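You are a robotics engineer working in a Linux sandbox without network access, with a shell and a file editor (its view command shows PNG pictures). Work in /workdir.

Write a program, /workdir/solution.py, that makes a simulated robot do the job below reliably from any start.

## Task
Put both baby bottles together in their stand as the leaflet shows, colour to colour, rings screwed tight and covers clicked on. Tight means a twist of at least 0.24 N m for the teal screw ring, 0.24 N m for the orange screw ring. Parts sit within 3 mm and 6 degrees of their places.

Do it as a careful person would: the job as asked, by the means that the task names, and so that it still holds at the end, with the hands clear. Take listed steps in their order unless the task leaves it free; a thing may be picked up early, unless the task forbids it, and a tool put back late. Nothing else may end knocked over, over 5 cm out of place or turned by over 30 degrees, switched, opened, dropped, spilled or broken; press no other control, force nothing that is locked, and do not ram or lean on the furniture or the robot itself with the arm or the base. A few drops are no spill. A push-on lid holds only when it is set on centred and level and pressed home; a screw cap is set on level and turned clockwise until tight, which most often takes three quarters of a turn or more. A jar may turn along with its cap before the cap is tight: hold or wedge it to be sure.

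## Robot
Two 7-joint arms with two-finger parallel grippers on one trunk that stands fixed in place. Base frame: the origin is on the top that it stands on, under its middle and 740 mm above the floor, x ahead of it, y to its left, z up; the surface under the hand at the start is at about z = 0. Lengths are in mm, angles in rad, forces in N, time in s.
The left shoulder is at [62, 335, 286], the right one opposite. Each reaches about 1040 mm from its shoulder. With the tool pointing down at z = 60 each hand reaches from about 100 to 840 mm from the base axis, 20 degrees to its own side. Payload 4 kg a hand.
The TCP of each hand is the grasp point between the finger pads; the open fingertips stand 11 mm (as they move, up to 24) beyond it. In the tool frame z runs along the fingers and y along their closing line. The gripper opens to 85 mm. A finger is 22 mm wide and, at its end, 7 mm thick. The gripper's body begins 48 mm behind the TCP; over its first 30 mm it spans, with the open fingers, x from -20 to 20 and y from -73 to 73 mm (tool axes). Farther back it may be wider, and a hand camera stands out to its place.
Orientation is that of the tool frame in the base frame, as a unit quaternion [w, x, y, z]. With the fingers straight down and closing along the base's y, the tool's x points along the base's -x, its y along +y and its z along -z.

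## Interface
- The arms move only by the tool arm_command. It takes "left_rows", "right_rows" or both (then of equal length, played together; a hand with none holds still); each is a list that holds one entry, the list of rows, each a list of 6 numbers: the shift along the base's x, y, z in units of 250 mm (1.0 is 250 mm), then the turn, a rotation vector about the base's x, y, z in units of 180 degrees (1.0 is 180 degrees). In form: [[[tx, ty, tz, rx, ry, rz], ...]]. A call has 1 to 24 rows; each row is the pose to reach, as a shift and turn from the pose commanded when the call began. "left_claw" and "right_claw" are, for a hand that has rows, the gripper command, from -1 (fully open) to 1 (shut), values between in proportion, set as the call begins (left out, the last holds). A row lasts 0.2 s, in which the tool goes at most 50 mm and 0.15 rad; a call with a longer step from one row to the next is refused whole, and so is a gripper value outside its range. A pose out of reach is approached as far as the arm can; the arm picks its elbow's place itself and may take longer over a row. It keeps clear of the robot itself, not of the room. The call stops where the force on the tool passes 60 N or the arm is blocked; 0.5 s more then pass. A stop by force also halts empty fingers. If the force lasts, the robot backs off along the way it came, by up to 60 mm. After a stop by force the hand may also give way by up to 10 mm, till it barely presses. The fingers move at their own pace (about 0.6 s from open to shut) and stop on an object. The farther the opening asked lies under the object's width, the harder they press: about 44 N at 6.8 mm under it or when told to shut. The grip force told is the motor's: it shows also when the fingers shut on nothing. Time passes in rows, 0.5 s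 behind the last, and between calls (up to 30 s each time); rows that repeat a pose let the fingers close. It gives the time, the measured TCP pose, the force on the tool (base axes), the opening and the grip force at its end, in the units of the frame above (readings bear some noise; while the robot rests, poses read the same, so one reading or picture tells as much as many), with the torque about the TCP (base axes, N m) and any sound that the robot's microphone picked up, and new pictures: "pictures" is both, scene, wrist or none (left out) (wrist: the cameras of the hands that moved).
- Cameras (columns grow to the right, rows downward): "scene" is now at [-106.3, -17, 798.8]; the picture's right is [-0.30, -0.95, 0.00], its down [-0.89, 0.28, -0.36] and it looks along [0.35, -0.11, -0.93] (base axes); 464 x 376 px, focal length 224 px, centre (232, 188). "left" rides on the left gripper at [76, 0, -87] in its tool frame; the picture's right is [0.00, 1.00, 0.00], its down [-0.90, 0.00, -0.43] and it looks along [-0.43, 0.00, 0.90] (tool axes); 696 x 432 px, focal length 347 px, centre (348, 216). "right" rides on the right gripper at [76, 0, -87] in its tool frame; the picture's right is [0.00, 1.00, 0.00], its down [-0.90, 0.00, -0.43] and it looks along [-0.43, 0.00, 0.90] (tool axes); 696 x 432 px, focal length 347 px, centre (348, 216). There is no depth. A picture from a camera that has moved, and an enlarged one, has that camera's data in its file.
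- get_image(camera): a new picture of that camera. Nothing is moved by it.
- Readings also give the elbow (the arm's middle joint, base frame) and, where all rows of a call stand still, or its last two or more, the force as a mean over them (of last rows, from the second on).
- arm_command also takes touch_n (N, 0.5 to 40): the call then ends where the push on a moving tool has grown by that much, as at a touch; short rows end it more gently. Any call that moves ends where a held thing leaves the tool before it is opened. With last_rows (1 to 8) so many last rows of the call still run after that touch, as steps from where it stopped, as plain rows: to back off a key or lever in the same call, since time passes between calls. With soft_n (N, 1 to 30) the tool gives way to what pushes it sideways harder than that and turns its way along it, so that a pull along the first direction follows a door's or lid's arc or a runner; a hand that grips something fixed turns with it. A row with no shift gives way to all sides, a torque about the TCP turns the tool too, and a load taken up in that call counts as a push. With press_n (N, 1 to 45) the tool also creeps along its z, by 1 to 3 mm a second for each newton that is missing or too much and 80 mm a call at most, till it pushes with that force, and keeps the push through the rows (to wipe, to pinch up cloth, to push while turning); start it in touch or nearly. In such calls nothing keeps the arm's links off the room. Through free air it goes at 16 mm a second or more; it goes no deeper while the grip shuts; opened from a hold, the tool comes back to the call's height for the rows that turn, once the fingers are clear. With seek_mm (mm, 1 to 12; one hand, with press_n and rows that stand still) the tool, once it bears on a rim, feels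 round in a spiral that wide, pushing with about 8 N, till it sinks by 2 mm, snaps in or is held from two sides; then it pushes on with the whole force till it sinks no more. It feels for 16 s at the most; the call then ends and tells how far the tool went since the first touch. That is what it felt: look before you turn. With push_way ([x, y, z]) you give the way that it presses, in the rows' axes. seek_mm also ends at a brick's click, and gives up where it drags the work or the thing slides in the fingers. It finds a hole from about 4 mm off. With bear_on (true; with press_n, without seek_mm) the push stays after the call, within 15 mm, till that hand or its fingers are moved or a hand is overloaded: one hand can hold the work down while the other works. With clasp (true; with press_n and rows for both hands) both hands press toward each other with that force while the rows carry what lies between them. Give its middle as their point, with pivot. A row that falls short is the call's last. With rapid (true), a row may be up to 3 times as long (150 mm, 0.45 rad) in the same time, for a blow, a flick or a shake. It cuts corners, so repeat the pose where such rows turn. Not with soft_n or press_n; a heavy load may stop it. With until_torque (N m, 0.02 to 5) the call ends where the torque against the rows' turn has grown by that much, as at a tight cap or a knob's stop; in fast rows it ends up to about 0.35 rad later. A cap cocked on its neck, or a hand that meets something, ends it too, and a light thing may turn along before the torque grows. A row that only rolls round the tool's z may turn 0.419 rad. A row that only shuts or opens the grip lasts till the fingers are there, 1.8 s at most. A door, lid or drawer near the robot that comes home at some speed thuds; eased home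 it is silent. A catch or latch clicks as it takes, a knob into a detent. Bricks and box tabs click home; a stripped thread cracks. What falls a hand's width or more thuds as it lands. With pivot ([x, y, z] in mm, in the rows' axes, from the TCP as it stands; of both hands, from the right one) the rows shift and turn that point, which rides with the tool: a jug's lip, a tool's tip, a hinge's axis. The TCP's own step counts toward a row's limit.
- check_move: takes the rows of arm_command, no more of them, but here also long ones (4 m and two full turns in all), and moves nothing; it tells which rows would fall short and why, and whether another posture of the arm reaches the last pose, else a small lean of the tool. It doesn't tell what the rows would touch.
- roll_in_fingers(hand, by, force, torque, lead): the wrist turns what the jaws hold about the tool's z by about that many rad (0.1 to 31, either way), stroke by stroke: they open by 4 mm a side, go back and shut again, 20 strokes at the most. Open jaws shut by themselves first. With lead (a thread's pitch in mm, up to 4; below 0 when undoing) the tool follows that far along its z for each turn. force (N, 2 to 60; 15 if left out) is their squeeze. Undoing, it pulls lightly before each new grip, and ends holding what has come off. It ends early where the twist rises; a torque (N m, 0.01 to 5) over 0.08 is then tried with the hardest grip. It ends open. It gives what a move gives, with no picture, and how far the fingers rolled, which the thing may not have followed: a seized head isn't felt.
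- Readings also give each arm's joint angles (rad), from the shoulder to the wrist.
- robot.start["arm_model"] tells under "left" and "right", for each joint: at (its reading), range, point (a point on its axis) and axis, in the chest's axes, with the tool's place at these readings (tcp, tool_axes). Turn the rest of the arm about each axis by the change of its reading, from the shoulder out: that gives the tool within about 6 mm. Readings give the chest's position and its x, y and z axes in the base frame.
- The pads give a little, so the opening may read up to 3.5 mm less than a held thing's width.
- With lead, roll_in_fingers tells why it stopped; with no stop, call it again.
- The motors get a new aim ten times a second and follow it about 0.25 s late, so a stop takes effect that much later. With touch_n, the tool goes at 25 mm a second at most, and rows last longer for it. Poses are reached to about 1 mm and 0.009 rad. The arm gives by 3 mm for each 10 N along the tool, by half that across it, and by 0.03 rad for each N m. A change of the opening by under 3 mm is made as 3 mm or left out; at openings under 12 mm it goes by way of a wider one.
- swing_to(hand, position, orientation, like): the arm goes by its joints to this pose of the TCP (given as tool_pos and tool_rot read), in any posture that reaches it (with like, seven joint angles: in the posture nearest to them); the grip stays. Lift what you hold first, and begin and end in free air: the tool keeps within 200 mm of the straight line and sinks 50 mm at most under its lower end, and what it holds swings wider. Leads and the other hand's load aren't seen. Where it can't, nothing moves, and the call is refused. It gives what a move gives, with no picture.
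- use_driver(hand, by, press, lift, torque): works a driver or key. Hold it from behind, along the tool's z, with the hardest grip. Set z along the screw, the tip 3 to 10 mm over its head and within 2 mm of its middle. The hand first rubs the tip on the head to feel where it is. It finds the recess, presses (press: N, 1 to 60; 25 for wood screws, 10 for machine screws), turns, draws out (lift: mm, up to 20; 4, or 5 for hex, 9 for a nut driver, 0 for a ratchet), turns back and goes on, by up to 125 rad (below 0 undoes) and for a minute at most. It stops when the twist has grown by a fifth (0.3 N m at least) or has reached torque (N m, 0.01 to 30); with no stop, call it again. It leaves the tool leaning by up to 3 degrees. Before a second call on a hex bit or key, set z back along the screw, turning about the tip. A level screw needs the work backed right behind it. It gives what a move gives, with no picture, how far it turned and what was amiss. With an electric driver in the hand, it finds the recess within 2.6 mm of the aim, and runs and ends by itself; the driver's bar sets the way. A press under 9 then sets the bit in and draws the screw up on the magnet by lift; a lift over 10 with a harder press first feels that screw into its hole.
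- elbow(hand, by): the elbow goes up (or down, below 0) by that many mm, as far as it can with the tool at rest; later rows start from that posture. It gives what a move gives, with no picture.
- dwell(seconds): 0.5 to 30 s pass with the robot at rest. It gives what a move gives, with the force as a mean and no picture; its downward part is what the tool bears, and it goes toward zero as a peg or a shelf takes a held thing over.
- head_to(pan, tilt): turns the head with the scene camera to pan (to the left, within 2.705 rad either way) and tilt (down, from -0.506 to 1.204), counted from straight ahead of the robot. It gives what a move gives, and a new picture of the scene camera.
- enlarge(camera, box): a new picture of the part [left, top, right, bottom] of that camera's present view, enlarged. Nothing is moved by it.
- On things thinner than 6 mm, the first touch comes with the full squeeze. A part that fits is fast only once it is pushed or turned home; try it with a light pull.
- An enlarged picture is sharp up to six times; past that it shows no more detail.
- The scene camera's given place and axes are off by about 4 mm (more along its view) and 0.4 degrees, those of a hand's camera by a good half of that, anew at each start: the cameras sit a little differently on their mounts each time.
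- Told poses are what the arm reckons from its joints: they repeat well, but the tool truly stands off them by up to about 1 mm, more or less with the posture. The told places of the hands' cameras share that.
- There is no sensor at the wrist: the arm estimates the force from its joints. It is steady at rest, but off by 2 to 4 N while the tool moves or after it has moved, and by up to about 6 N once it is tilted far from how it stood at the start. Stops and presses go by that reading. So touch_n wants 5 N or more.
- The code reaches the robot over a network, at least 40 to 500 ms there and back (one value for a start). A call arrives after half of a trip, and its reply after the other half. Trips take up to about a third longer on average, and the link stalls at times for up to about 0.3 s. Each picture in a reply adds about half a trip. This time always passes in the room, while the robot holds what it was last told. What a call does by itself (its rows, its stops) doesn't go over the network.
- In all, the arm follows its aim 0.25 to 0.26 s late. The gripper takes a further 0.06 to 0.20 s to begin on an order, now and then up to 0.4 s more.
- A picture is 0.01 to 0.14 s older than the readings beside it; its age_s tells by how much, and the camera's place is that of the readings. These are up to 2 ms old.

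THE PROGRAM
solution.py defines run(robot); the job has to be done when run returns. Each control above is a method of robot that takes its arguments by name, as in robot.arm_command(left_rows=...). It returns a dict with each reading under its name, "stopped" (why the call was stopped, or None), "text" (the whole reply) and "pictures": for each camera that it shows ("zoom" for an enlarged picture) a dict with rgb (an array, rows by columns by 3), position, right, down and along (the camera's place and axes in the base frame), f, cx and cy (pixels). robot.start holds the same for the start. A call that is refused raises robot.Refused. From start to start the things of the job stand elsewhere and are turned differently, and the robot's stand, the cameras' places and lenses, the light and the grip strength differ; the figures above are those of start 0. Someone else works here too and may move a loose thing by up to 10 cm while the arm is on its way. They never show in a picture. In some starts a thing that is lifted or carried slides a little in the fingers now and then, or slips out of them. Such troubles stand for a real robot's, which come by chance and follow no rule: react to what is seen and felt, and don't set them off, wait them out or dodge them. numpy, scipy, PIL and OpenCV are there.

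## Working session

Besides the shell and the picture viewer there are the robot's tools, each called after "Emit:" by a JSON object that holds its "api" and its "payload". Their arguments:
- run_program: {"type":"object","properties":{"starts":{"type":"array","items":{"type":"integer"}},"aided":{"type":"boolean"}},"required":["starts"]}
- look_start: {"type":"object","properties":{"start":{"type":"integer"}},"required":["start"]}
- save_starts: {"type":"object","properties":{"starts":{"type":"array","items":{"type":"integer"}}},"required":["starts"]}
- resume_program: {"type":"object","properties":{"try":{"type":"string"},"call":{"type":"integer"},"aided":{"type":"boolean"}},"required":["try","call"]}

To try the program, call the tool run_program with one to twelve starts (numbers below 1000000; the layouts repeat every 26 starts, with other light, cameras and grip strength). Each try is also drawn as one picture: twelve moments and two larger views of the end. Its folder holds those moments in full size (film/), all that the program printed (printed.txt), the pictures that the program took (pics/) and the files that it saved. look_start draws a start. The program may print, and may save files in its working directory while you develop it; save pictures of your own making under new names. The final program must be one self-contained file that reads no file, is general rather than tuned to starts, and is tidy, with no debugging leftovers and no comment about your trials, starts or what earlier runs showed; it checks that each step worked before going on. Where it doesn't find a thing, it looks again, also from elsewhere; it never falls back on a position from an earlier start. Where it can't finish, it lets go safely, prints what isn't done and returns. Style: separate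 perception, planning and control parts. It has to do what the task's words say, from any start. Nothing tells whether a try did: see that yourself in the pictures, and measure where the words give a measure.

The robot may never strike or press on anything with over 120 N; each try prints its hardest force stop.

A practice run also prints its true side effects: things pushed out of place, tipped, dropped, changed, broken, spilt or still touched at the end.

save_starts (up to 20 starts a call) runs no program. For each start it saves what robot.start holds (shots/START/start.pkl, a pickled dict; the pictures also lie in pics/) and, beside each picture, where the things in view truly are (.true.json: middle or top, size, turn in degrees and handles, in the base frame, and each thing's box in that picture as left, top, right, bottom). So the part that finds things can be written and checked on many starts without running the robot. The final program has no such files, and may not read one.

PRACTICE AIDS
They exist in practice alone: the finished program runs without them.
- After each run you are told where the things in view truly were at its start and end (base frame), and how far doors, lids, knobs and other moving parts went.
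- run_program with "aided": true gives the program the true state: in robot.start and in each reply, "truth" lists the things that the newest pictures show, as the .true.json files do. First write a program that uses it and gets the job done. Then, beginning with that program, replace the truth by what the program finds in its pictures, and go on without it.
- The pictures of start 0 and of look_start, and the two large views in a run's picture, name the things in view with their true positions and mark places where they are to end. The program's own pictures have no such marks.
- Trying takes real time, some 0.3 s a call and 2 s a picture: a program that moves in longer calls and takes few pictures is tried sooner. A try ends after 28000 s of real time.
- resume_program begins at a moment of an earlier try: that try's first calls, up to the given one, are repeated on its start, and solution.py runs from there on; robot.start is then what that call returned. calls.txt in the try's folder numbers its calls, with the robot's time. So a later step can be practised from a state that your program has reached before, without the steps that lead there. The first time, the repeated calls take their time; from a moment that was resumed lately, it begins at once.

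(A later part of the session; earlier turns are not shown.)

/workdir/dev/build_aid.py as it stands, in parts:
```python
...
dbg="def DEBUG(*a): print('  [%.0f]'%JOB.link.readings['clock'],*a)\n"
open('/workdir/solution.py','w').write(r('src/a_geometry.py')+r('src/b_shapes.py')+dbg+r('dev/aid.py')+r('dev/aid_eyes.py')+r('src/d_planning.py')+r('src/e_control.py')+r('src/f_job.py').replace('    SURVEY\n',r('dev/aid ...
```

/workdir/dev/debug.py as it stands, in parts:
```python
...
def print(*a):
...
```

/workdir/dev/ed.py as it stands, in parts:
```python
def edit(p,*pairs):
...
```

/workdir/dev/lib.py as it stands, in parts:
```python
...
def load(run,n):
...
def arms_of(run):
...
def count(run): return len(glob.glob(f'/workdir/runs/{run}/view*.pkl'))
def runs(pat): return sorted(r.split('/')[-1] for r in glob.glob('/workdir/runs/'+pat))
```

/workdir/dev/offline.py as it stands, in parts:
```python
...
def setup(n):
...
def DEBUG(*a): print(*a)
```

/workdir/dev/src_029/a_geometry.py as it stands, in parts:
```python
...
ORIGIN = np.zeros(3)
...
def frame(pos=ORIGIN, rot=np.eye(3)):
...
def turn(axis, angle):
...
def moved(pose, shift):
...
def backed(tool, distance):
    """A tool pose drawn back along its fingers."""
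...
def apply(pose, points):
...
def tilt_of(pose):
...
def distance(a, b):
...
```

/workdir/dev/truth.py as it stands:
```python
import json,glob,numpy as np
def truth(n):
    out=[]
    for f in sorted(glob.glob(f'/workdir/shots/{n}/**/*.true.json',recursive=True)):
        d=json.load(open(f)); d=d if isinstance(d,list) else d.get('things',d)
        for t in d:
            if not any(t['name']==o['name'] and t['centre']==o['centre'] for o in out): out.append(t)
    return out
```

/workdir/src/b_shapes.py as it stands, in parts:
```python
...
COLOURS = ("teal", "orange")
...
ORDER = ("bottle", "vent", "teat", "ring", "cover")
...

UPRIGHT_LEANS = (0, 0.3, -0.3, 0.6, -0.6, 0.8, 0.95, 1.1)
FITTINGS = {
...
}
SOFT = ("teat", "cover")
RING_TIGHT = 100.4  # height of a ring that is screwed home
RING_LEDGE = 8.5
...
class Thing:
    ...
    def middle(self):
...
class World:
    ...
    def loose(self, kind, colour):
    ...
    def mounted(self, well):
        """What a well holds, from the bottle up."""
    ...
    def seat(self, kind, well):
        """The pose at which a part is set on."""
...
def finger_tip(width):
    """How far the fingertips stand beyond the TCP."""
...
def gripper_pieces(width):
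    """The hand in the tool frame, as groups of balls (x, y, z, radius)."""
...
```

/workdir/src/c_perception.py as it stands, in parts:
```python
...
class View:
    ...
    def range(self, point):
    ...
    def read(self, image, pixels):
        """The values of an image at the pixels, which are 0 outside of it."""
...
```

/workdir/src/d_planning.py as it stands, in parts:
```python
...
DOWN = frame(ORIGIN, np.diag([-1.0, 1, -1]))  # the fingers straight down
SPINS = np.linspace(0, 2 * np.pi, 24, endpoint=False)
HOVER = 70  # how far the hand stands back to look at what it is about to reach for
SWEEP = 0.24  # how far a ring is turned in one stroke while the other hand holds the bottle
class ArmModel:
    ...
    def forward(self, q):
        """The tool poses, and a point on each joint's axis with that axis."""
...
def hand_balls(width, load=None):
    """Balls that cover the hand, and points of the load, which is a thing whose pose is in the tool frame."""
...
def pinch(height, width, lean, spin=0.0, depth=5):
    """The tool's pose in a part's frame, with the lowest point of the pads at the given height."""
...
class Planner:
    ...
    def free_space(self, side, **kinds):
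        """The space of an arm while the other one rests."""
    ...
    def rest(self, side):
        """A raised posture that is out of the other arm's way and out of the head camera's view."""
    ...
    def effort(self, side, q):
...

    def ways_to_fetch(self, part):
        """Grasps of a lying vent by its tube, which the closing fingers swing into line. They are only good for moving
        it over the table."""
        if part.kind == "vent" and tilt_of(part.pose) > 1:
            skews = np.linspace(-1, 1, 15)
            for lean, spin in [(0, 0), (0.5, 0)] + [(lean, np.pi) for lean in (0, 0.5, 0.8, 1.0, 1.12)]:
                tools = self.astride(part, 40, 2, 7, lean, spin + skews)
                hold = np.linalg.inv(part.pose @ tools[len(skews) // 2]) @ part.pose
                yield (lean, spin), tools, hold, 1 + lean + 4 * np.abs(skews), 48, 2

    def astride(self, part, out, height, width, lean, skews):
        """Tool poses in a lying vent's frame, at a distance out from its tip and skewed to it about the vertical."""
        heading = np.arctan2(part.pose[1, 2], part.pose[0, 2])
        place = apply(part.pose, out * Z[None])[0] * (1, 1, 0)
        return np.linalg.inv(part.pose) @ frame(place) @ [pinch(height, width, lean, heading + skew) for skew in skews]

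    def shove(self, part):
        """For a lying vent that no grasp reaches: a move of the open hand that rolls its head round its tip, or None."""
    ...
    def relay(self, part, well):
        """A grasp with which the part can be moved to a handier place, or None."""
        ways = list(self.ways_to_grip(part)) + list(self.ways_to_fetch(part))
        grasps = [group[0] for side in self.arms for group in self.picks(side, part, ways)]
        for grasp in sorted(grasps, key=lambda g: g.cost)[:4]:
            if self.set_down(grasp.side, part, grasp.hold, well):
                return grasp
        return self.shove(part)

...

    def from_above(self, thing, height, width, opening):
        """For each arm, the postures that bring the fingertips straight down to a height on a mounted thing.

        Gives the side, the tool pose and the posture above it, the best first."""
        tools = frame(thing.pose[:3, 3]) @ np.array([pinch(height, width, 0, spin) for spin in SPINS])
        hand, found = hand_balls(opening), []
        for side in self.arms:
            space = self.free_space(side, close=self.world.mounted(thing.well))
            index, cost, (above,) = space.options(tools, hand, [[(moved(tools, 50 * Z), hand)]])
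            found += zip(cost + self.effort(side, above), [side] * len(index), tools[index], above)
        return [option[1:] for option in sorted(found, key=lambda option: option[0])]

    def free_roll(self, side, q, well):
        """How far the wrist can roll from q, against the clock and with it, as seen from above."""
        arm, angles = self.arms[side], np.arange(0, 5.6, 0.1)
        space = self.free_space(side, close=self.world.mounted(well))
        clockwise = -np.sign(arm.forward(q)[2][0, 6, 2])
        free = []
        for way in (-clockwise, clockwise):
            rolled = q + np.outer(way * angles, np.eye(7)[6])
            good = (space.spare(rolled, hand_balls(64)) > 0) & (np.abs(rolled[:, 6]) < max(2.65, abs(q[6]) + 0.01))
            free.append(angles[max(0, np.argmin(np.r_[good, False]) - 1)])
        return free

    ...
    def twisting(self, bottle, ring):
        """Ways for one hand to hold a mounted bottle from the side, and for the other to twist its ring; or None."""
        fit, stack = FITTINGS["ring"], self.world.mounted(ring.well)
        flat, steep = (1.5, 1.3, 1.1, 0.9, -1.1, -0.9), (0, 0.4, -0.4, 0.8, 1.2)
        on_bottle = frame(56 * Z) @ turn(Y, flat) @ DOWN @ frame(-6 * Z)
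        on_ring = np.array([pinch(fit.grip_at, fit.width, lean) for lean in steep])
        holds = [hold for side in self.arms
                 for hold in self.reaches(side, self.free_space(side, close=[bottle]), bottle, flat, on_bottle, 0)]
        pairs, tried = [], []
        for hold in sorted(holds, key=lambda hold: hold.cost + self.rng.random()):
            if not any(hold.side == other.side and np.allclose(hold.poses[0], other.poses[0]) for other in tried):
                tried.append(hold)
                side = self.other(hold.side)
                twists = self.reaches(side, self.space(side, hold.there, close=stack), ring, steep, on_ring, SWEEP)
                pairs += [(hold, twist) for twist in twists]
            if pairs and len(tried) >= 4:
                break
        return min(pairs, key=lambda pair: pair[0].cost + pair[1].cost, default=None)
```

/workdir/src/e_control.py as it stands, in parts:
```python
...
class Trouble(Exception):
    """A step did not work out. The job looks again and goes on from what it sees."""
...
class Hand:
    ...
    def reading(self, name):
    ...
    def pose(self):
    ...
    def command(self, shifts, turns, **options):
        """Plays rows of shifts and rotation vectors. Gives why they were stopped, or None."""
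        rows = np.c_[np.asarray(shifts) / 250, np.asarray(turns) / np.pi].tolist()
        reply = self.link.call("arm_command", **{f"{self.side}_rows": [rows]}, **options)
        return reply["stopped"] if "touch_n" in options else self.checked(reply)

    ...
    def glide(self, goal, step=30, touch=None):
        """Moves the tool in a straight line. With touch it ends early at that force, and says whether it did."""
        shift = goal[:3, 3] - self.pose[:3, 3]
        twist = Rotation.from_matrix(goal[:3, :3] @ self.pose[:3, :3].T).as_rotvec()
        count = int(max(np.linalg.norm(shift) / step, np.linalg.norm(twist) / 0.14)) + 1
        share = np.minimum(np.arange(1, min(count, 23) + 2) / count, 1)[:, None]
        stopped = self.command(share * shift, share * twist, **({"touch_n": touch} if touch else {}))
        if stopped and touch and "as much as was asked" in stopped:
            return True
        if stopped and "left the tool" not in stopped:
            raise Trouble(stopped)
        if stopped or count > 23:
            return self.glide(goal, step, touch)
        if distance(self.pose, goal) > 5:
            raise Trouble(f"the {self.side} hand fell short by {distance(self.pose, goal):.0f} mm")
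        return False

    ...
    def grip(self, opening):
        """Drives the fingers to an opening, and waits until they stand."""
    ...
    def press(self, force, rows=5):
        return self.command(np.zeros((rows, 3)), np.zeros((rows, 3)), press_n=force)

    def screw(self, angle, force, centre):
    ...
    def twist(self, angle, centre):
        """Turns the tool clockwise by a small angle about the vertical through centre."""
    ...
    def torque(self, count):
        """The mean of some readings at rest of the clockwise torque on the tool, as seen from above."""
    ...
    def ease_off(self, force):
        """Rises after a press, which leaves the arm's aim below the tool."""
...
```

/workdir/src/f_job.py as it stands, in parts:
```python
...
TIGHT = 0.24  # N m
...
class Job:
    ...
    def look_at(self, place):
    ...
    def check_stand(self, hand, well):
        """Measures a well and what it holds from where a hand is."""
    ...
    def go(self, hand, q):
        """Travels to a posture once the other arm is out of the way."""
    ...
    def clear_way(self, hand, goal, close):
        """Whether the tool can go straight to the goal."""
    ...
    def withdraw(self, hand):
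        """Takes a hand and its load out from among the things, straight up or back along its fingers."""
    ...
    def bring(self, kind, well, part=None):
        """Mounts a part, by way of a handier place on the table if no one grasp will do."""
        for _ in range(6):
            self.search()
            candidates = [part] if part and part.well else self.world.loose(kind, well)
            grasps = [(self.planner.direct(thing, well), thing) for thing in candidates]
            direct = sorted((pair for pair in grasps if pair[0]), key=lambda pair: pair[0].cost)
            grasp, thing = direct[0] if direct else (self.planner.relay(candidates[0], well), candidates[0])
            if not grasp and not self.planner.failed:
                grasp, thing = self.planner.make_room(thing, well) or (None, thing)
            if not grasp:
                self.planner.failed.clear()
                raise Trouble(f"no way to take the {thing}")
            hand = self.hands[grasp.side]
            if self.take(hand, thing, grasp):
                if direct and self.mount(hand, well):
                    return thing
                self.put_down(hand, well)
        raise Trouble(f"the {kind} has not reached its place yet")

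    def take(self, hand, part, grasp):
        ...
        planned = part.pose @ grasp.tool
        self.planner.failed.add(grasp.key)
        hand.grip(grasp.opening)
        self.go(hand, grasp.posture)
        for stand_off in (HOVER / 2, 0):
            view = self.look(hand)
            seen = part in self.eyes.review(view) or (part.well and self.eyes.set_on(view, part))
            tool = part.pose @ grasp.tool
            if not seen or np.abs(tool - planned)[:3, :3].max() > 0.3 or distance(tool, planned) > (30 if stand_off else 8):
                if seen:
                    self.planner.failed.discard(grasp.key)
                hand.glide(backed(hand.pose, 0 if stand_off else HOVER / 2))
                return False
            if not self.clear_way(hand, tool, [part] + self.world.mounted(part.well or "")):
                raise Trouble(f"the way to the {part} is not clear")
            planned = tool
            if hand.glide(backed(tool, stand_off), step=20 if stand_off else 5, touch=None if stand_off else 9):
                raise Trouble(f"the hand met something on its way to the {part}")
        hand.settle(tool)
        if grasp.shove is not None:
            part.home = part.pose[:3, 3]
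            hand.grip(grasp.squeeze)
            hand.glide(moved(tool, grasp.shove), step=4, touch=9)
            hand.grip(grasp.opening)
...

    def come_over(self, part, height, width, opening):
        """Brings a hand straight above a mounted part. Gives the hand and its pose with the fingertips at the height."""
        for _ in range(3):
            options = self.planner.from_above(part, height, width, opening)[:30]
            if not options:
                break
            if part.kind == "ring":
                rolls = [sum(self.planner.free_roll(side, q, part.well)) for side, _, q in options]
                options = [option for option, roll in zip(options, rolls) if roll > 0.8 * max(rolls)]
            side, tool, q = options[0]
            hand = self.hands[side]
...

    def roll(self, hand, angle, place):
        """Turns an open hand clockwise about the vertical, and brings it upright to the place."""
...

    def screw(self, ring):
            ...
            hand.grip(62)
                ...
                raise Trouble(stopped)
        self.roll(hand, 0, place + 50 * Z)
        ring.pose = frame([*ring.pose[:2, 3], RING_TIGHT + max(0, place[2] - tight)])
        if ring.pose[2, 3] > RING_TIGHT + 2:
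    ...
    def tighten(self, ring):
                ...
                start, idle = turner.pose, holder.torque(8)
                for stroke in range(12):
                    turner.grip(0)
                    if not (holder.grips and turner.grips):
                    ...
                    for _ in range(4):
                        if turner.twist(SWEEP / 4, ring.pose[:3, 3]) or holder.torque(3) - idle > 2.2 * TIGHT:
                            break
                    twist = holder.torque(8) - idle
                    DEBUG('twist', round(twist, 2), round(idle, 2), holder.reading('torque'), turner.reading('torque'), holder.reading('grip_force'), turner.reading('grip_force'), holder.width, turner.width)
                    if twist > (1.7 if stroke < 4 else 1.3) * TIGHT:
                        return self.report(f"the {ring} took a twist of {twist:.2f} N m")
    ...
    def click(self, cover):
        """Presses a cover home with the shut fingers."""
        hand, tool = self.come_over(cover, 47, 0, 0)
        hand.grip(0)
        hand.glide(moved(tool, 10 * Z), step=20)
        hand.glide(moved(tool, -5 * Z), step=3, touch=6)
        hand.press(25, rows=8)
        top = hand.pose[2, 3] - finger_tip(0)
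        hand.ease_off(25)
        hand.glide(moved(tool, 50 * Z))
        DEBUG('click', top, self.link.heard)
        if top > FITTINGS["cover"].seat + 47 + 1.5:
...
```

```bash
cd /workdir; grep -h "twist" runs/031_*/log.txt | grep -v "took" | grep -v -f <(grep -h twist runs/031_start106/log.txt | sed 's/[][]/./g') | cut -c1-170; for r in 107 111 124 109; do echo == $r; grep -B7 -A2 -E "^[0-9]+ s: (the (left|right) hand fell|the way|no way|the (left|right) camera)" runs/031_start$r/log.txt | grep -v cand | cut -c1-200; done
```

```text
  [607] twist 0.25 -0.95 [-0.87 -0.25  0.92] [ 0.38 -0.1   0.31] 38.7 37.0 53.8 52.5
  [636] twist 0.27 -0.95 [-0.77  0.11  0.95] [ 0.64 -0.31  0.09] 38.7 35.8 53.8 51.8
  [654] twist 0.48 -0.95 [0.11 0.28 0.42] [-0.32 -0.4   0.42] 38.5 38.9 53.8 52.8
  [880] twist 0.51 -0.41 [ 0.14 -0.12 -0.05] [-0.19 -0.05  0.59] 38.7 39.0 53.8 52.8
  [624] twist 0.47 -0.19 [0.04 0.32 0.12] [-0.24 -0.06  0.01] 41.2 41.7 53.2 52.8
  [879] twist 0.79 0.21 [-0.42  0.02 -1.09] [0.41 0.15 0.81] 41.7 39.1 53.2 52.0
  [461] twist 0.32 0.2 [ 0.91 -0.33 -0.08] [-0.44  0.17 -0.42] 30.1 31.2 52.8 52.8
  [484] twist 0.34 0.2 [ 0.03  0.15 -0.72] [ 0.2  -0.56  0.41] 30.7 30.6 52.8 52.4
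  [508] twist 0.62 0.2 [ 0.57 -0.03 -0.08] [-0.29 -0.14 -0.32] 31.0 30.5 52.8 52.4
  [770] twist 0.58 0.2 [ 0.45 -0.7  -0.87] [ 0.23 -0.15  0.7 ] 30.5 30.7 53.6 52.0
  [549] twist 0.61 -0.4 [ 0.07 -0.35 -0.27] [-0.03  0.54  0.61] 41.8 40.8 53.5 52.0
  [760] twist 0.55 -0.12 [ 0.34  0.18 -0.22] [-0.31 -0.05  0.46] 41.9 42.1 53.5 52.8
  [532] twist 0.45 0.63 [-0.29  0.06 -0.86] [-0.18  0.02  0.36] 25.5 25.9 53.6 52.8
  [715] twist 0.67 0.24 [ 0.13  0.25 -0.77] [-0.18 -0.07  0.23] 25.9 25.3 53.6 52.0
  [540] twist 0.73 -0.16 [-0.14 -0.28 -0.59] [ 0.07 -0.12  0.75] 42.5 42.8 53.2 52.1
  [759] twist 0.47 0.08 [ 0.15 -0.13 -0.55] [ 0.18 -0.05  0.58] 42.9 41.3 53.5 52.1
  [625] twist -0.19 0.28 [-0.51  0.17  0.02] [ 0.37 -0.35  0.03] 36.2 33.4 53.2 52.0
  [663] twist -0.04 0.28 [-0.47  0.12 -0.34] [ 0.32 -0.06  0.14] 36.2 33.3 52.8 52.0
  [686] twist 0.39 0.28 [-0.33  0.07 -0.67] [ 0.33 -0.09  0.52] 35.7 35.9 52.8 52.8
  [708] twist 0.47 0.28 [-0.42  0.   -0.63] [0.21 0.25 0.17] 35.6 35.8 52.8 52.8
  [933] twist 0.61 0.06 [ 0.21 -0.07 -0.64] [-0.32 -0.24  0.69] 35.6 34.5 53.2 52.4
  [578] twist 0.78 0.26 [ 0.32  0.07 -1.02] [-0.19 -0.32  0.95] 41.4 40.9 53.6 52.8
  [790] twist 0.41 -0.42 [-0.45 -0.7  -0.01] [0.45 0.24 0.63] 41.4 41.5 52.8 52.1
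  [578] twist 0.38 0.39 [-0.28  0.08 -0.72] [-0.38  0.19  0.26] 29.7 29.2 53.3 52.1
  [615] twist 0.42 0.39 [-0.1  -0.02 -0.84] [ 0.35 -0.09  0.53] 29.4 29.7 53.3 52.8
  [849] twist 0.63 -0.83 [-0.11  0.16  0.23] [ 0.16 -0.01  0.74] 29.9 28.8 52.8 52.3
== 107
     v80 take:r@809 | held teal cover,False,0.91,0.93,0.71,0.7,0.9
     v81 mount:r@813 | held teal cover,False,0.78,0.79,0.59,0.1,1.4 | stand,0.94,0.33,0.4 | teal ring,teal,0.99,0.49,1.3 | orange ring,orange,0.98,0.63,0.2
     v82 lower:r@815 | held teal cover,False,0.87,0.91,0.46,0.3,1.4 | stand,0.94,0.36,0.9 | teal ring,teal,0.89,0.22,0.3 | orange ring,orange,1.0,0.37,0.6
  [822] lower teal cover [0.2 0.3 0.8] [-0.8 -1.9  1.3] 54.0 13.7
     v83 lower:r@818 | held teal cover,False,0.95,0.94,0.43,0.7,1.4 | stand,0.95,0.35,0.6 | orange ring,orange,1.0,0.36,0.5
     v84 mount:r@825 | set teal cover,0.93,0.53,[0.1,-0.7,0.0]
     v85 come_over:r@830 | stand,0.85,0.4,0.9 | teal cover,teal,0.97,0.49,0.1 | orange ring,orange,0.97,0.58,0.6
835 s: the right hand fell short by 5 mm
  [849] click 156.08646796935665 ['snap']
     v86 come_over:r@840 | stand,0.86,0.4,1.0 | teal cover,teal,0.97,0.48,0.4 | orange ring,orange,0.95,0.58,0.6
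== 111
     v25 mount:l@170 | held vent,False,0.83,0.91,0.9,1.6,5.6 | teal bottle,teal,0.97,0.71,3.1 | orange bottle,orange,0.83,0.47,3.3
  [178] lower vent [-0.6 -0.5 -0.5] [ 1.4  0.  -0.9] 36.0 11.9
     v26 lower:l@172 | held vent,False,0.81,0.89,0.89,0.4,5.6 | teal bottle,teal,0.93,0.65,2.3 | orange bottle,orange,0.88,0.37,3.0
     v27 mount:l@181 | set vent,0.95,1.0,[-0.2,-3.7,0.0]
183 s: the vent of the teal bottle is in place
     v28 take:l@190 | vent,0.99,1.0,2.8
     v29 take:l@192 | vent,1.0,1.0,0.2
203 s: the left hand fell short by 9 mm
     v30 put_down:l@221 | held vent,False,0.9,0.92,0.9,1.2,2.3 | orange cover,1.0,0.51,1.4 | orange ring,0.99,1.0,1.4 | stand,0.72,0.31,4.6
     v31 put_down:l@230 | holder,1.0,0.25,3.0 | orange cover,1.0,0.48,0.9 | orange ring,1.0,1.0,0.7 | stand,0.72,0.31,4.5 | vent,0.98,1.0,0.8
== 124
     v72 come_over:l@643 | stand,0.92,0.42,0.6 | teal ring,teal,1.0,0.54,0.6 | orange ring,orange,1.0,0.64,0.4
     v73 around:l@737 | stand,0.76,0.4,2.5 | teal ring,teal,0.95,0.52,4.5 | orange ring,orange,1.0,0.53,3.6
  [790] twist 0.41 -0.42 [-0.45 -0.7  -0.01] [0.45 0.24 0.63] 41.4 41.5 52.8 52.1
     v74 around:r@753 | stand,0.86,0.38,2.0 | teal ring,teal,1.0,0.32,0.8 | orange ring,orange,1.0,0.64,1.3
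790 s: the orange ring took a twist of 0.41 N m
816 s: the ring of the orange bottle is in place
     v75 take:r@826 | teal cover,0.7,1.0,6.2 | holder,0.88,0.26,3.4
826 s: the way to the teal cover is not clear
829 s: no way to take the teal cover
     v76 take:l@844 | teal cover,0.83,0.68,3.4 | holder,1.0,1.0,0.6
     v77 take:l@845 | teal cover,0.78,0.67,2.1 | holder,1.0,0.75,0.2
     v78 take:l@858 | teal cover,0.82,0.51,1.5 | holder,1.0,1.0,0.3
     v79 take:r@870 | teal cover,0.76,1.0,2.3
870 s: the way to the teal cover is not clear
     v80 take:r@880 | teal cover,0.73,1.0,0.7
     v81 take:r@881 | teal cover,0.68,1.0,1.0
== 109
     v1 calibrate:l@25
     v2 calibrate:l@32
  [39] calibrate left orange ring [677.92  93.23   4.33   1.27  -4.52] [ 0.07 -0.04  1.52 -0.08 -0.04 -1.02  0.01  0.07 -0.5 ] [(np.float64(0.97), np.float64(1.0)), (np.float64(1.0), np.float64(1.0)),
     v3 calibrate:l@39 | orange ring,0.96,1.0,3.1 | holder,0.85,0.87,10.0 | orange bottle,0.62,0.85,4.9
39 s: the left camera's views of the orange ring do not agree
     v4 calibrate:l@52
     v5 calibrate:l@59
```

```bash
cd /workdir/dev; cat > t_yaw.py <<'E'
from lib import *
for r in [x for p in sys.argv[1:] for x in runs(p)]:
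    print('==',r); last={}
    for i in range(count(r)):
        d=pickle.load(open(f'/workdir/runs/{r}/view{i:03d}.pkl','rb'))
        if d['where'] not in('come_over','around','lower','mount'): continue
        T={}
        for t in d['truth'] or []:
            for k in('ring','star'):
                for c in COLOURS:
                    if k in t['name'] and c in t['name']: T[k,c]=t
        out=''
        for c in COLOURS:
            if ('ring',c) in T and ('star',c) in T and 100<T['ring',c]['centre'][2]<120:
                s='%s z%.0f rel%.0f'%(c[0],T['ring',c]['centre'][2],(T['ring',c]['yaw']-T['star',c]['yaw'])%360)
                if last.get(c)!=s: out+=s+' (b%.0f) '%T['star',c]['yaw']
                last[c]=s
        if out: print(' ',i,d['where'],round(d['clock']),out)
E
python3 t_yaw.py '031_start106' '031_start104' 031_start115; grep -n -A12 -i "moving\|went" ../runs/031_start106/printed.txt | head -30; ls ../runs/031_start106 | grep -v view
```

```text
== 031_start106
  54 mount 359 t z116 rel140 (b177) 
  56 around 460 t z111 rel329 (b65) 
  57 around 474 t z111 rel328 (b66) 
  61 mount 556 t z111 rel329 (b58) 
  64 mount 568 o z116 rel193 (b-95) 
  66 around 680 o z111 rel28 (b149) 
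  68 come_over 1146 t z111 rel330 (b57) o z111 rel29 (b139) 
  69 around 1192 o z111 rel27 (b-151) 
  74 mount 1331 o z111 rel28 (b-153) 
  85 mount 1396 o z111 rel27 (b-153) 
== 031_start104
  69 mount 456 t z116 rel73 (b160) 
  71 around 552 t z111 rel264 (b47) 
  72 around 566 t z111 rel265 (b46) 
  76 mount 704 t z111 rel264 (b42) 
  79 mount 715 o z116 rel319 (b17) 
  81 around 834 o z111 rel150 (b-102) 
  82 around 851 o z111 rel151 (b-102) 
  86 mount 929 t z111 rel265 (b41) o z111 rel150 (b-102) 
== 031_start115
  59 mount 445 t z116 rel35 (b-68) 
  61 around 554 t z111 rel231 (b173) 
  69 mount 774 o z116 rel121 (b78) 
  71 around 868 t z111 rel232 (b170) o z111 rel315 (b5) 
calls.txt
film
film.png
log.txt
pics
printed.txt
solution.py
start.pkl
```

```bash
cd /workdir; ls runs/031_start106/film; awk '$2>700 && $2<812' runs/031_start106/calls.txt | tr '\n' ';' | sed 's/ s / /g; s/arm_command/ac/g' | cut -c1-2500; cd dev; python3 - <<'E'
from lib import *
for i in (66,67,69,70):
    d=load('031_start106',i); A=arms_of('031_start106')
    print(i,d['clock'],d['side'],{s:(np.round(d['Q'][s],2),A[s].forward(d['Q'][s])[0][0][:3,3].round(),A[s].forward(d['Q'][s])[0][0][:3,2].round(2)) for s in A})
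print(A['left'].low,A['left'].high)
E
```

```text
00_0s.png
01_56s.png
02_94s.png
03_161s.png
04_224s.png
05_354s.png
06_491s.png
07_714s.png
08_835s.png
09_1027s.png
10_1202s.png
11_1417s.png
400 700.2 dwell;401 701.4 dwell;402 702.5 dwell;403 703.6 dwell;404 704.7 dwell;405 705.9 dwell;406 707.0 dwell;407 708.1 dwell;408 709.8 ac;409 711.0 ac;410 712.0 ac;411 713.1 dwell;412 714.3 dwell;413 715.4 dwell;414 716.2 ac;415 717.3 dwell;416 718.5 dwell;417 719.6 dwell;418 720.4 ac;419 721.6 dwell;420 722.7 dwell;421 723.9 dwell;422 724.7 ac;423 725.8 dwell;424 726.9 dwell;425 728.0 dwell;426 729.2 dwell;427 730.3 dwell;428 731.5 dwell;429 732.6 dwell;430 733.7 dwell;431 734.8 dwell;432 736.0 dwell;433 737.1 dwell;434 738.7 ac;435 740.0 ac;436 741.2 ac;437 742.2 ac;438 743.9 ac;439 745.1 ac;440 745.9 ac;441 747.1 dwell;442 748.2 dwell;443 749.3 dwell;444 750.2 ac;445 751.3 dwell;446 752.5 dwell;447 753.6 dwell;448 754.4 ac;449 755.5 dwell;450 756.7 dwell;451 757.8 dwell;452 758.6 ac;453 759.8 dwell;454 760.9 dwell;455 762.0 dwell;456 763.2 dwell;457 764.3 dwell;458 765.4 dwell;459 766.5 dwell;460 767.7 dwell;461 768.8 dwell;462 769.9 dwell;463 771.1 dwell;464 772.5 ac;465 773.8 ac;466 775.0 ac;467 776.6 ac;468 777.9 ac;469 778.7 ac;470 780.0 dwell;471 781.1 dwell;472 782.2 dwell;473 783.2 ac;474 784.3 dwell;475 785.5 dwell;476 786.6 dwell;477 787.5 ac;478 788.6 dwell;479 789.7 dwell;480 790.9 dwell;481 791.7 ac;482 792.8 dwell;483 794.0 dwell;484 795.1 dwell;485 796.2 dwell;486 797.3 dwell;487 798.5 dwell;488 799.6 dwell;489 800.7 dwell;490 801.9 dwell;491 803.0 dwell;492 804.2 dwell;493 805.8 ac;494 807.0 ac;495 808.2 ac;496 809.3 ac;497 811.3 ac;
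66 679.8 left {'left': (array([ 1.33,  1.18, -0.08,  1.76, -1.61, -1.59,  0.19]), array([442., -35., 118.]), array([ 0.96,  0.26, -0.07])), 'right': (array([-0.05,  0.05, -0.05,  0.89, -0.  ,  0.5 ,  1.13]), array([ 645., -328.,  926.]), array([0.99, 0.01, 0.12]))}
67 693.9 right {'left': (array([ 1.24,  1.3 , -0.01,  1.69, -1.51, -1.5 ,  0.15]), array([503., -20.,  64.]), array([ 0.96,  0.26, -0.08])), 'right': (array([ 0.59,  0.62, -0.03,  1.23,  0.02,  1.3 ,  0.43]), array([508., -18., 235.]), array([ 0., -0., -1.]))}
69 1191.6 left {'left': (array([ 1.35,  1.18, -0.04,  1.76, -1.63, -1.56,  0.2 ]), array([443., -34., 118.]), array([ 0.96,  0.26, -0.07])), 'right': (array([ 0.04,  0.05,  0.05,  0.9 , -0.  ,  0.51, -2.2 ]), array([ 644., -329.,  927.]), array([ 0.99, -0.  ,  0.12]))}
70 1208.7 right {'left': (array([ 1.25,  1.31,  0.01,  1.68, -1.52, -1.48,  0.15]), array([503., -20.,  63.]), array([ 0.96,  0.26, -0.07])), 'right': (array([ 0.61,  0.62,  0.  ,  1.23, -0.  ,  1.3 , -0.87]), array([508., -17., 235.]), array([ 0.,  0., -1.]))}
[-3.05 -2.2  -3.05  0.03 -3.05 -2.04 -3.05] [3.05 2.2  3.05 2.53 3.05 2.04 3.05]
```

```bash
cd /workdir/dev; cat > t_tmp.py <<'E'
from lib import *
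import re
for r in runs('031_*')+runs('029_*'):
    A=arms_of(r); ds=[pickle.load(open(f'/workdir/runs/{r}/view{i:03d}.pkl','rb')) for i in range(count(r))]
    log=[(float(m[0]),float(m[1])) for m in re.findall(r'\[(\d+)\] twist (\S+)',open(f'/workdir/runs/{r}/log.txt').read())]
    for a,b,c in zip(ds,ds[1:],ds[2:]+[{'clock':1e9}]):
        if a['where']=='around' and b['where']=='around' and a['side']!=b['side']:
            H=A[a['side']].forward(b['Q'][a['side']])[0][0]; T=b['tool']; T=moved(backed(moved(T,-50*Z),-62),ORIGIN)
            hb=gripper_pieces(53); hb=np.concatenate(hb[2:])
            ch=apply(H,hb[:,:3]); out=[]
            cen=frame(T[:3,3]*(1,1,0))
            for ang in (0,0.24):
                TT=cen@turn(Z,-ang)@np.linalg.inv(cen)@T
                ct=apply(TT,hb[:,:3]); g=np.linalg.norm(ch[:,None]-ct[None],axis=2)-hb[:,3,None]-hb[None,:,3]; out.append(round(g.min()))
            az=np.degrees(np.arctan2(np.cross(-H[:3,2],T[:3,0])[2],-H[:2,2]@T[:2,0]))
            print(r,round(b['clock']),'holder lean %.2f camz %.2f'%(np.arccos(-H[2,2]),H[2,0]),'turner lean %.2f'%np.arccos(-T[2,2]),'cam az vs holder %.0f'%az,'gap',out,'q6 %.2f q7 %.2f'%tuple(b['Q'][b['side']][5:]),[x[1] for x in log if b['clock']<x[0]<c['clock']][:5])
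E
python3 t_tmp.py
```

```text
031_start104 566 holder lean 1.50 camz 1.00 turner lean 0.40 cam az vs holder -30 gap [17, 16] q6 1.36 q7 -0.30 [0.25, 0.27, 0.48]
031_start104 851 holder lean 1.50 camz 1.00 turner lean 0.00 cam az vs holder 45 gap [33, 37] q6 1.41 q7 -1.06 [0.51]
031_start105 582 holder lean 1.49 camz 1.00 turner lean 0.00 cam az vs holder 45 gap [32, 36] q6 1.37 q7 0.10 [0.47]
031_start105 826 holder lean 0.90 camz 0.78 turner lean 0.80 cam az vs holder -15 gap [28, 28] q6 1.61 q7 1.97 [0.79]
031_start106 474 holder lean 1.50 camz 1.00 turner lean 0.00 cam az vs holder 135 gap [33, 22] q6 1.56 q7 -1.53 [0.47]
031_start106 694 holder lean 1.50 camz 1.00 turner lean 0.00 cam az vs holder -135 gap [32, 44] q6 1.29 q7 0.43 [0.26, 0.18, -0.07, -0.06, -0.1]
031_start106 1209 holder lean 1.50 camz 1.00 turner lean 0.00 cam az vs holder 150 gap [45, 33] q6 1.29 q7 -0.87 [0.33, 0.53]
031_start107 426 holder lean 1.49 camz 1.00 turner lean 0.40 cam az vs holder 60 gap [31, 43] q6 0.88 q7 -0.10 [0.32, 0.34, 0.62]
031_start107 741 holder lean 1.50 camz 1.00 turner lean 0.00 cam az vs holder -135 gap [30, 42] q6 1.36 q7 0.79 [0.58]
031_start109 517 holder lean 1.10 camz 0.89 turner lean 0.40 cam az vs holder 15 gap [21, 20] q6 0.89 q7 1.47 [0.61]
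031_start109 726 holder lean 1.50 camz 1.00 turner lean 0.40 cam az vs holder 0 gap [65, 63] q6 0.92 q7 0.59 [0.55]
031_start110 503 holder lean 1.50 camz 1.00 turner lean 0.00 cam az vs holder -165 gap [43, 41] q6 1.51 q7 -1.91 [0.45]
031_start110 676 holder lean 1.10 camz 0.89 turner lean 0.40 cam az vs holder -165 gap [27, 27] q6 0.94 q7 -2.26 [0.67]
031_start111 507 holder lean 1.50 camz 1.00 turner lean 0.00 cam az vs holder -150 gap [45, 43] q6 1.26 q7 -1.69 [0.73]
031_start111 721 holder lean 1.30 camz 0.96 turner lean 0.00 cam az vs holder -150 gap [24, 19] q6 1.22 q7 -0.85 [0.47]
031_start115 572 holder lean 1.50 camz 1.00 turner lean 0.40 cam az vs holder -180 gap [67, 64] q6 1.29 q7 -1.76 [-0.19, -0.04, 0.39, 0.47]
031_start115 885 holder lean 1.50 camz 1.00 turner lean 0.00 cam az vs holder 45 gap [33, 37] q6 1.42 q7 -2.16 [0.61]
031_start124 547 holder lean 1.31 camz 0.97 turner lean 0.00 cam az vs holder 150 gap [25, 18] q6 1.09 q7 -2.00 [0.78]
031_start124 753 holder lean 1.50 camz 1.00 turner lean 0.40 cam az vs holder -30 gap [57, 45] q6 0.77 q7 -0.01 [0.41]
031_start125 540 holder lean 1.50 camz 1.00 turner lean 0.00 cam az vs holder 45 gap [33, 37] q6 1.29 q7 -2.25 [0.38, 0.42]
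031_start125 807 holder lean 1.50 camz 1.00 turner lean 0.00 cam az vs holder 30 gap [36, 27] q6 1.29 q7 0.43 [0.63]
029_start108 622 holder lean 1.50 camz 1.00 turner lean 0.80 cam az vs holder 75 gap [33, 46] q6 0.62 q7 -1.28 [0.05, 0.05, 0.05, 0.05, 0.38]
029_start112 834 holder lean 1.50 camz 1.00 turner lean 0.00 cam az vs holder 15 gap [25, 21] q6 1.46 q7 1.29 [0.84]
029_start112 1056 holder lean 1.50 camz 1.00 turner lean 0.41 cam az vs holder -30 gap [57, 46] q6 1.01 q7 0.83 [0.57]
029_start116 728 holder lean 1.50 camz 1.00 turner lean 0.40 cam az vs holder -180 gap [67, 64] q6 0.90 q7 -2.48 [0.53]
029_start116 1008 holder lean 1.50 camz 1.00 turner lean 0.00 cam az vs holder -135 gap [31, 44] q6 1.09 q7 0.28 [0.55]
```

```bash
cd /workdir; python3 - <<'E'
import cv2,numpy as np
ims=[cv2.imread(f'runs/031_start106/film/{n}.png') for n in('07_714s','08_835s','09_1027s','10_1202s')]
print(ims[0].shape)
cv2.imwrite('view/v.png',np.vstack([np.hstack(ims[:2]),np.hstack(ims[2:])]))
E
```

```text
(400, 640, 3)
```

View /workdir/view/v.png

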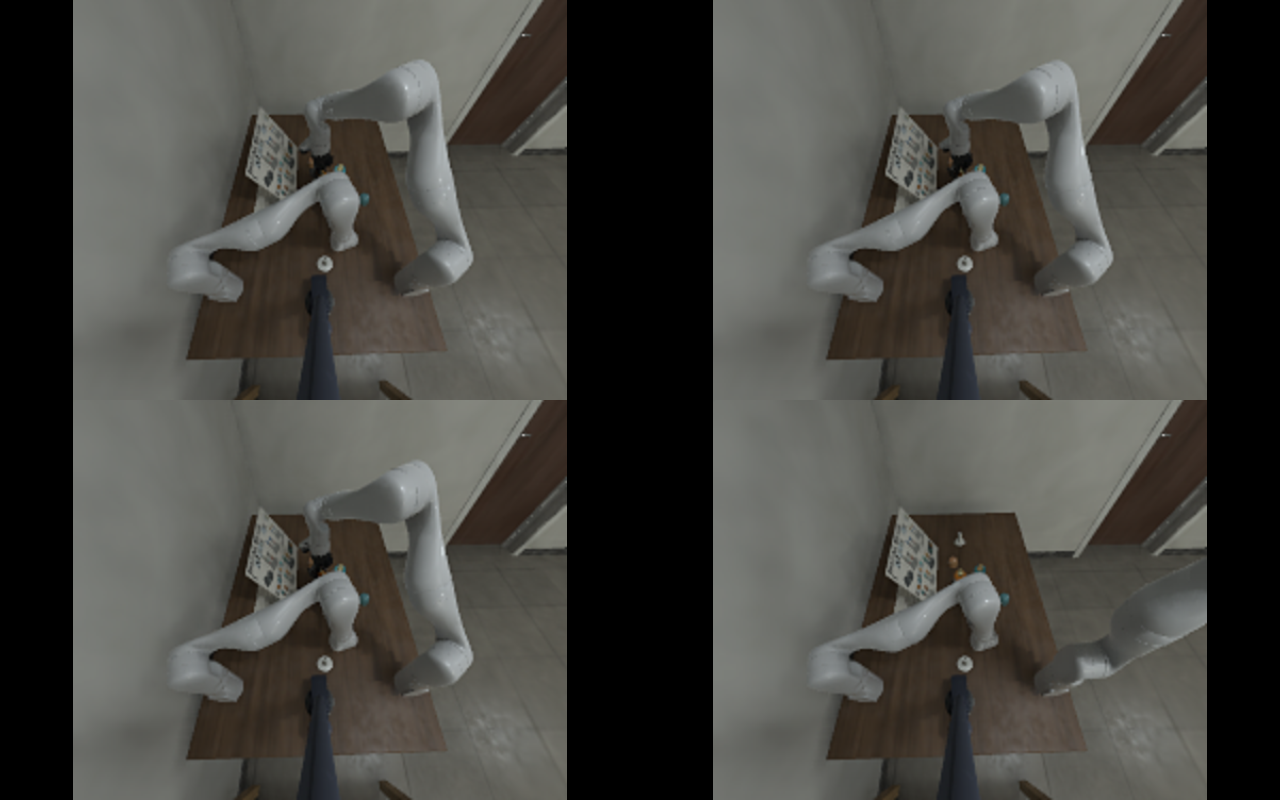

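```bash
cd /workdir; cp -r src dev/src_031; cat dev/offline.py; cd dev; cat > /tmp/e.py <<'E'
from ed import edit
edit('src/b_shapes.py',
('UPRIGHT_LEANS = (0, 0.3, -0.3, 0.6, -0.6, 0.8, 0.95, 1.1)','UPRIGHT_LEANS = (0, 0.3, -0.3, 0.6, -0.6, 0.8, 0.95, 1.1, 1.3, 1.5)'),
('SOFT = ("teat", "cover")','BELLIES = {"bottle": (50, 53), "teat": (1.3, 38.4), "ring": (4.3, 53), "cover": (10, 53)}  # height and width\nSOFT = ("teat", "cover")'))
edit('src/d_planning.py',
(('    def ways_to_fetch(self, part):','    def astride('),'''    def ways_to_fetch(self, part):
        """Groups of grasps that are only good for moving a tipped part over the table. A vent is taken by its tube,
        which the closing fingers swing into line; all else by its belly."""
        if part.kind == "vent" and tilt_of(part.pose) > 1:
            skews = np.linspace(-1, 1, 15)
            for lean, spin in [(0, 0), (0.5, 0)] + [(lean, np.pi) for lean in (0, 0.5, 0.8, 1.0, 1.12)]:
                tools = self.astride(part, 40, 2, 7, lean, spin + skews)
                hold = np.linalg.inv(part.pose @ tools[len(skews) // 2]) @ part.pose
                yield (lean, spin), tools, hold, 1 + lean + 4 * np.abs(skews), 48, 2
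        elif tilt_of(part.pose) > 1:
            height, width = BELLIES[part.kind]
            for lean in np.outer((0.8, 1.2, 1.6, 2.0, 2.4, 2.8), (1, -1)).ravel():
                tools = frame(height * Z) @ turn(Z, SPINS) @ turn(Y, lean) @ DOWN @ frame((7 - finger_tip(width)) * Z)
                axes = (part.pose @ tools)[:, 2]
                yield ("belly", lean), tools, np.linalg.inv(tools[0]), 3 + axes[:, 2] + 6 * np.abs(axes[:, 1]), width + 16, width - 5

'''),
('''        for grasp in sorted(grasps, key=lambda g: g.cost)[:4]:
            if self.set_down''','''        for grasp in sorted(grasps, key=lambda g: g.cost)[:10]:
            if self.set_down'''),
(('    def from_above(','    def free_roll('),'''    def from_above(self, thing, height, width, opening, leans):
        """The ways to bring the fingertips straight down to a height on a mounted thing, the best first.

        Gives the side, the tool pose and the posture above it."""
        hand, found = hand_balls(opening), []
        for lean, lift in ((lean, lift) for lift in (50, 25, 12) for lean in leans):
            tools = frame(thing.pose[:3, 3]) @ np.array([pinch(height, width, lean, spin) for spin in SPINS])
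            for side in self.arms:
                space = self.free_space(side, close=self.world.mounted(thing.well))
                index, cost, (above,) = space.options(tools, hand, [[(moved(tools, lift * Z), hand)]])
                found += zip(cost + self.effort(side, above) + 3 * lean - lift / 25, [side] * len(index), tools[index], above)
        return [option[1:] for option in sorted(found, key=lambda option: option[0])]

'''),
('return min(pairs, key=lambda pair: pair[0].cost + pair[1].cost, default=None)','return min(pairs, key=lambda pair: pair[0].cost + pair[1].cost + 0.5 * self.rng.random(), default=None)'),
)
edit('src/e_control.py',
('''        if stopped or count > 23:
            return self.glide(goal, step, touch)
''','''        if stopped or count > 23 or 5 < distance(self.pose, goal) < 0.5 * np.linalg.norm(shift):
            return self.glide(goal, step, touch)
'''),
('''        return self.command(np.zeros((rows, 3)), np.zeros((rows, 3)), press_n=force)
''','''        return self.command(np.zeros((rows, 3)), np.zeros((rows, 3)), press_n=force, push_way=[0, 0, -1])
'''))
edit('src/f_job.py',
('''            if not grasp:
                self.planner.failed.clear()
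''','''            if not grasp:
                self.planner.failed.clear()
                self.look_at(thing.middle())
'''),
(('''            if not seen or np.abs(tool - planned)''','''            planned = tool'''),'''            elsewhere = np.abs(tool - planned)[:3, :3].max() > 0.3 or distance(tool, planned) > (30 if stand_off else 8)
            if seen and elsewhere:
                self.planner.failed.discard(grasp.key)
            if not seen or elsewhere or not self.clear_way(hand, tool, [part] + self.world.mounted(part.well or "")):
                DEBUG('take off', part, seen, elsewhere)
                hand.glide(backed(hand.pose, 0 if stand_off else HOVER / 2))
                return False
'''),
(('    def come_over(','    def roll('),'''    def come_over(self, part, height, width, opening, leans=(0,)):
        """Brings a hand straight above a mounted part. Gives the hand and its pose with the fingertips at the height."""
        for _ in range(3):
            options = self.planner.from_above(part, height, width, opening, leans)[:30]
            if not options:
                break
            if part.kind == "ring":
                rolls = [sum(self.planner.free_roll(side, q, part.well)) for side, _, q in options]
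                options = [option for option, roll in zip(options, rolls) if roll > 0.8 * max(rolls)]
            side, tool, q = options[0]
            hand, before = self.hands[side], part.pose
            hand.grip(max(opening, 64))
            self.go(hand, q)
            self.check_stand(hand, part.well)
            if distance(part.pose, before) < 15:
                return hand, moved(tool, (part.pose - before)[:3, 3])
        raise Trouble(f"no hand can come over the {part}")

'''),
('''        self.roll(hand, 0, place + 50 * Z)
''','''        self.withdraw(hand)
'''),
('''        hand, tool = self.come_over(cover, 47, 0, 0)
        hand.grip(0)
        hand.glide(moved(tool, 10 * Z), step=20)
''','''        hand, tool = self.come_over(cover, 47, 0, 0, (0, 0.25, 0.5))
        hand.grip(0)
        hand.glide(moved(tool, 10 * Z), step=20)
'''),
('''        top = hand.pose[2, 3] - finger_tip(0)
        hand.ease_off(25)
        hand.glide(moved(tool, 50 * Z))
''','''        top = cover.pose[2, 3] + 47 + (hand.pose - tool)[2, 3]
        hand.ease_off(25)
        self.withdraw(hand)
'''),
('''                for stroke in range(12):
''','''                for stroke in range(6):
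'''),
('''                        if turner.twist(SWEEP / 4, ring.pose[:3, 3]) or holder.torque(3) - idle > 2.2 * TIGHT:
                            break
''','''                        if turner.twist(SWEEP / 4, ring.pose[:3, 3]) or holder.torque(3) - idle > 2.2 * TIGHT:
                            break
                        DEBUG('   step', Rotation.from_matrix(turner.pose[:3, :3] @ start[:3, :3].T).as_rotvec().round(3), (turner.pose - start)[:3, 3].round(1), round(-holder.reading('torque')[2] - idle, 2), holder.width, turner.width)
'''),
('(1.7 if stroke < 4 else 1.3)','(1.7 if stroke < 3 else 1.4)'),
)
E
python3 /tmp/e.py; grep -n "press(" ../src/*.py
```

```text
import sys,glob,pickle,time,json,numpy as np
sys.path.insert(0,'/workdir/dev')
from truth import truth
for f in sorted(glob.glob('/workdir/src/[abcd]_*.py')): exec(compile(open(f).read(),f,'exec'))
exec(open('/workdir/dev/aid.py').read())
def setup(n):
    st=pickle.load(open(f'/workdir/shots/{n}/start.pkl','rb'))
    arms={s:ArmModel(st['arm_model'][s],st['chest position']) for s in('left','right')}
    w=World(); w.things=[thing_of(t) for t in truth(n)]
    if len(w.all('holder'))==1:
        h=w.all('holder')[0].pose[:3,3]; x={240:960,140:860,960:240,860:140}.get(int(h[0]))
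        if x: w.things.append(Thing('holder',frame([x,h[1],0])))
    lf=w.all('leaflet')[0]; nrm=lf.pose[:3,1]
    w.edges=[(nrm,lf.pose[:3,3]@nrm+135,True)]
    Q={s:np.array(st[s+'_joint angles']) for s in arms}
    return st,arms,w,Q,Planner(arms,w,lambda s:Q[s])
LOG=[]
SEEN=[]
def DEBUG(*a): print(*a)
../src/e_control.py:123:    def press(self, force, rows=5):
../src/f_job.py:409:            stopped, count = hand.press(10), int(back + forth) + 1
../src/f_job.py:480:        hand.press(25, rows=8)Traceback (most recent call last):
  File "/tmp/e.py", line 1, in <module>
    from ed import edit
ModuleNotFoundError: No module named 'ed'
```

```bash
cd /workdir/dev; PYTHONPATH=. python3 /tmp/e.py; cat > t_far2.py <<'E'
exec(open('/workdir/dev/offline.py').read())
for n in map(int,sys.argv[1:]):
    st,arms,w,Q,P=setup(n); out=[]; t0=time.time()
    for s in arms: Q[s]=P.rest(s)
    for kind in ORDER:
        for col in COLOURS:
            c=w.loose(kind,col)
            part=c[0] if c else Thing(kind,None,col)
            if not c: w.things.append(part)
            part.pose=w.seat(kind,col); part.well=col
            if kind=='ring':
                o=P.from_above(part,RING_LEDGE,48.4,64,(0,))[:30]
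                rolls=[sum(P.free_roll(s,q,col)) for s,_,q in o]
                out.append('r%d lift%.0f roll%.1f'%(len(o),(arms[o[0][0]].forward(o[0][2])[0][0]-o[0][1])[2,3],max(rolls)) if o else 'RING FAIL')
                part.pose[2,3]=RING_TIGHT
                tw=P.twisting(w.mounted(col)[0],part); out.append('tw%.1f'%(tw[0].cost+tw[1].cost) if tw else 'TWIST FAIL')
            if kind=='cover':
                o=P.from_above(part,47,0,0,(0,0.25,0.5))
                out.append('c lean%.2f lift%.0f'%(np.arccos(-o[0][1][2,2]),(arms[o[0][0]].forward(o[0][2])[0][0]-o[0][1])[2,3]) if o else 'COVER FAIL')
    print(n,'%.0fs'%(time.time()-t0),' | '.join(out),flush=True)
E
export OMP_NUM_THREADS=1; (python3 t_far2.py $(seq 0 12) > /tmp/a.txt 2>&1 &  python3 t_far2.py $(seq 13 25) > /tmp/b.txt 2>&1; wait); cat /tmp/a.txt /tmp/b.txt
```

```text
0 9s r30 lift50 roll5.2 | tw4.0 | r30 lift50 roll4.5 | tw3.1 | c lean0.00 lift50 | c lean0.00 lift50
1 9s r30 lift50 roll5.2 | tw2.4 | r30 lift50 roll5.2 | tw3.9 | c lean0.00 lift50 | c lean0.00 lift50
2 8s r30 lift50 roll5.2 | tw2.5 | r30 lift50 roll5.2 | tw2.4 | c lean0.00 lift50 | c lean0.00 lift50
3 7s r30 lift50 roll5.2 | tw3.1 | r30 lift50 roll5.2 | tw2.3 | c lean0.00 lift50 | c lean0.00 lift50
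4 5s r30 lift50 roll5.2 | tw4.0 | r30 lift50 roll5.3 | tw2.3 | c lean0.00 lift50 | c lean0.00 lift50
5 8s r30 lift50 roll5.2 | tw2.7 | r30 lift50 roll5.2 | tw2.6 | c lean0.00 lift50 | c lean0.00 lift50
6 9s r30 lift50 roll5.2 | tw2.4 | r30 lift50 roll5.3 | tw3.4 | c lean0.00 lift50 | c lean0.00 lift50
7 11s r30 lift50 roll5.3 | tw2.2 | r30 lift50 roll5.2 | tw2.3 | c lean0.00 lift50 | c lean0.00 lift50
8 10s r30 lift50 roll5.2 | tw2.3 | r30 lift50 roll5.2 | tw2.9 | c lean0.00 lift50 | c lean0.00 lift50
9 9s r30 lift25 roll5.4 | tw3.4 | r30 lift50 roll5.2 | tw2.1 | c lean0.25 lift50 | c lean0.00 lift50
10 8s r30 lift50 roll5.2 | tw2.2 | r30 lift50 roll5.2 | tw2.8 | c lean0.00 lift50 | c lean0.00 lift50
11 9s r30 lift50 roll5.3 | tw3.0 | r30 lift50 roll5.2 | tw2.2 | c lean0.00 lift50 | c lean0.00 lift50
12 8s r30 lift50 roll5.2 | tw3.3 | r30 lift50 roll5.2 | tw2.5 | c lean0.00 lift50 | c lean0.00 lift50
13 7s r30 lift50 roll5.3 | tw4.0 | r30 lift50 roll5.3 | tw2.2 | c lean0.25 lift50 | c lean0.00 lift50
14 7s r30 lift50 roll5.2 | tw2.7 | r30 lift50 roll5.2 | tw2.5 | c lean0.00 lift50 | c lean0.00 lift50
15 8s r30 lift50 roll5.3 | tw3.6 | r30 lift50 roll5.2 | tw3.6 | c lean0.00 lift50 | c lean0.00 lift50
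16 6s r30 lift50 roll5.2 | tw3.2 | r30 lift50 roll5.2 | tw4.4 | c lean0.00 lift50 | c lean0.00 lift50
17 6s r30 lift50 roll5.2 | tw2.2 | r30 lift50 roll5.3 | tw2.0 | c lean0.00 lift50 | c lean0.00 lift50
18 9s r30 lift50 roll5.2 | tw2.9 | r30 lift50 roll5.2 | tw2.1 | c lean0.00 lift50 | c lean0.00 lift50
19 8s r30 lift50 roll5.2 | tw2.5 | r30 lift50 roll5.2 | tw2.0 | c lean0.00 lift50 | c lean0.00 lift50
20 12s r30 lift50 roll5.2 | tw2.5 | r30 lift50 roll5.3 | tw2.9 | c lean0.00 lift50 | c lean0.00 lift50
21 10s r30 lift50 roll5.3 | tw2.9 | r30 lift50 roll5.2 | tw2.2 | c lean0.00 lift50 | c lean0.00 lift50
22 9s r30 lift50 roll5.2 | tw2.6 | r30 lift50 roll5.2 | tw5.3 | c lean0.00 lift50 | c lean0.00 lift50
23 10s r30 lift50 roll5.3 | tw2.7 | r30 lift50 roll5.2 | tw2.8 | c lean0.00 lift50 | c lean0.00 lift50
24 8s r30 lift50 roll5.2 | tw3.4 | r30 lift50 roll5.2 | tw2.8 | c lean0.00 lift50 | c lean0.00 lift50
25 9s r30 lift50 roll5.2 | tw2.4 | r30 lift50 roll5.3 | tw3.0 | c lean0.00 lift50 | c lean0.00 lift50
```

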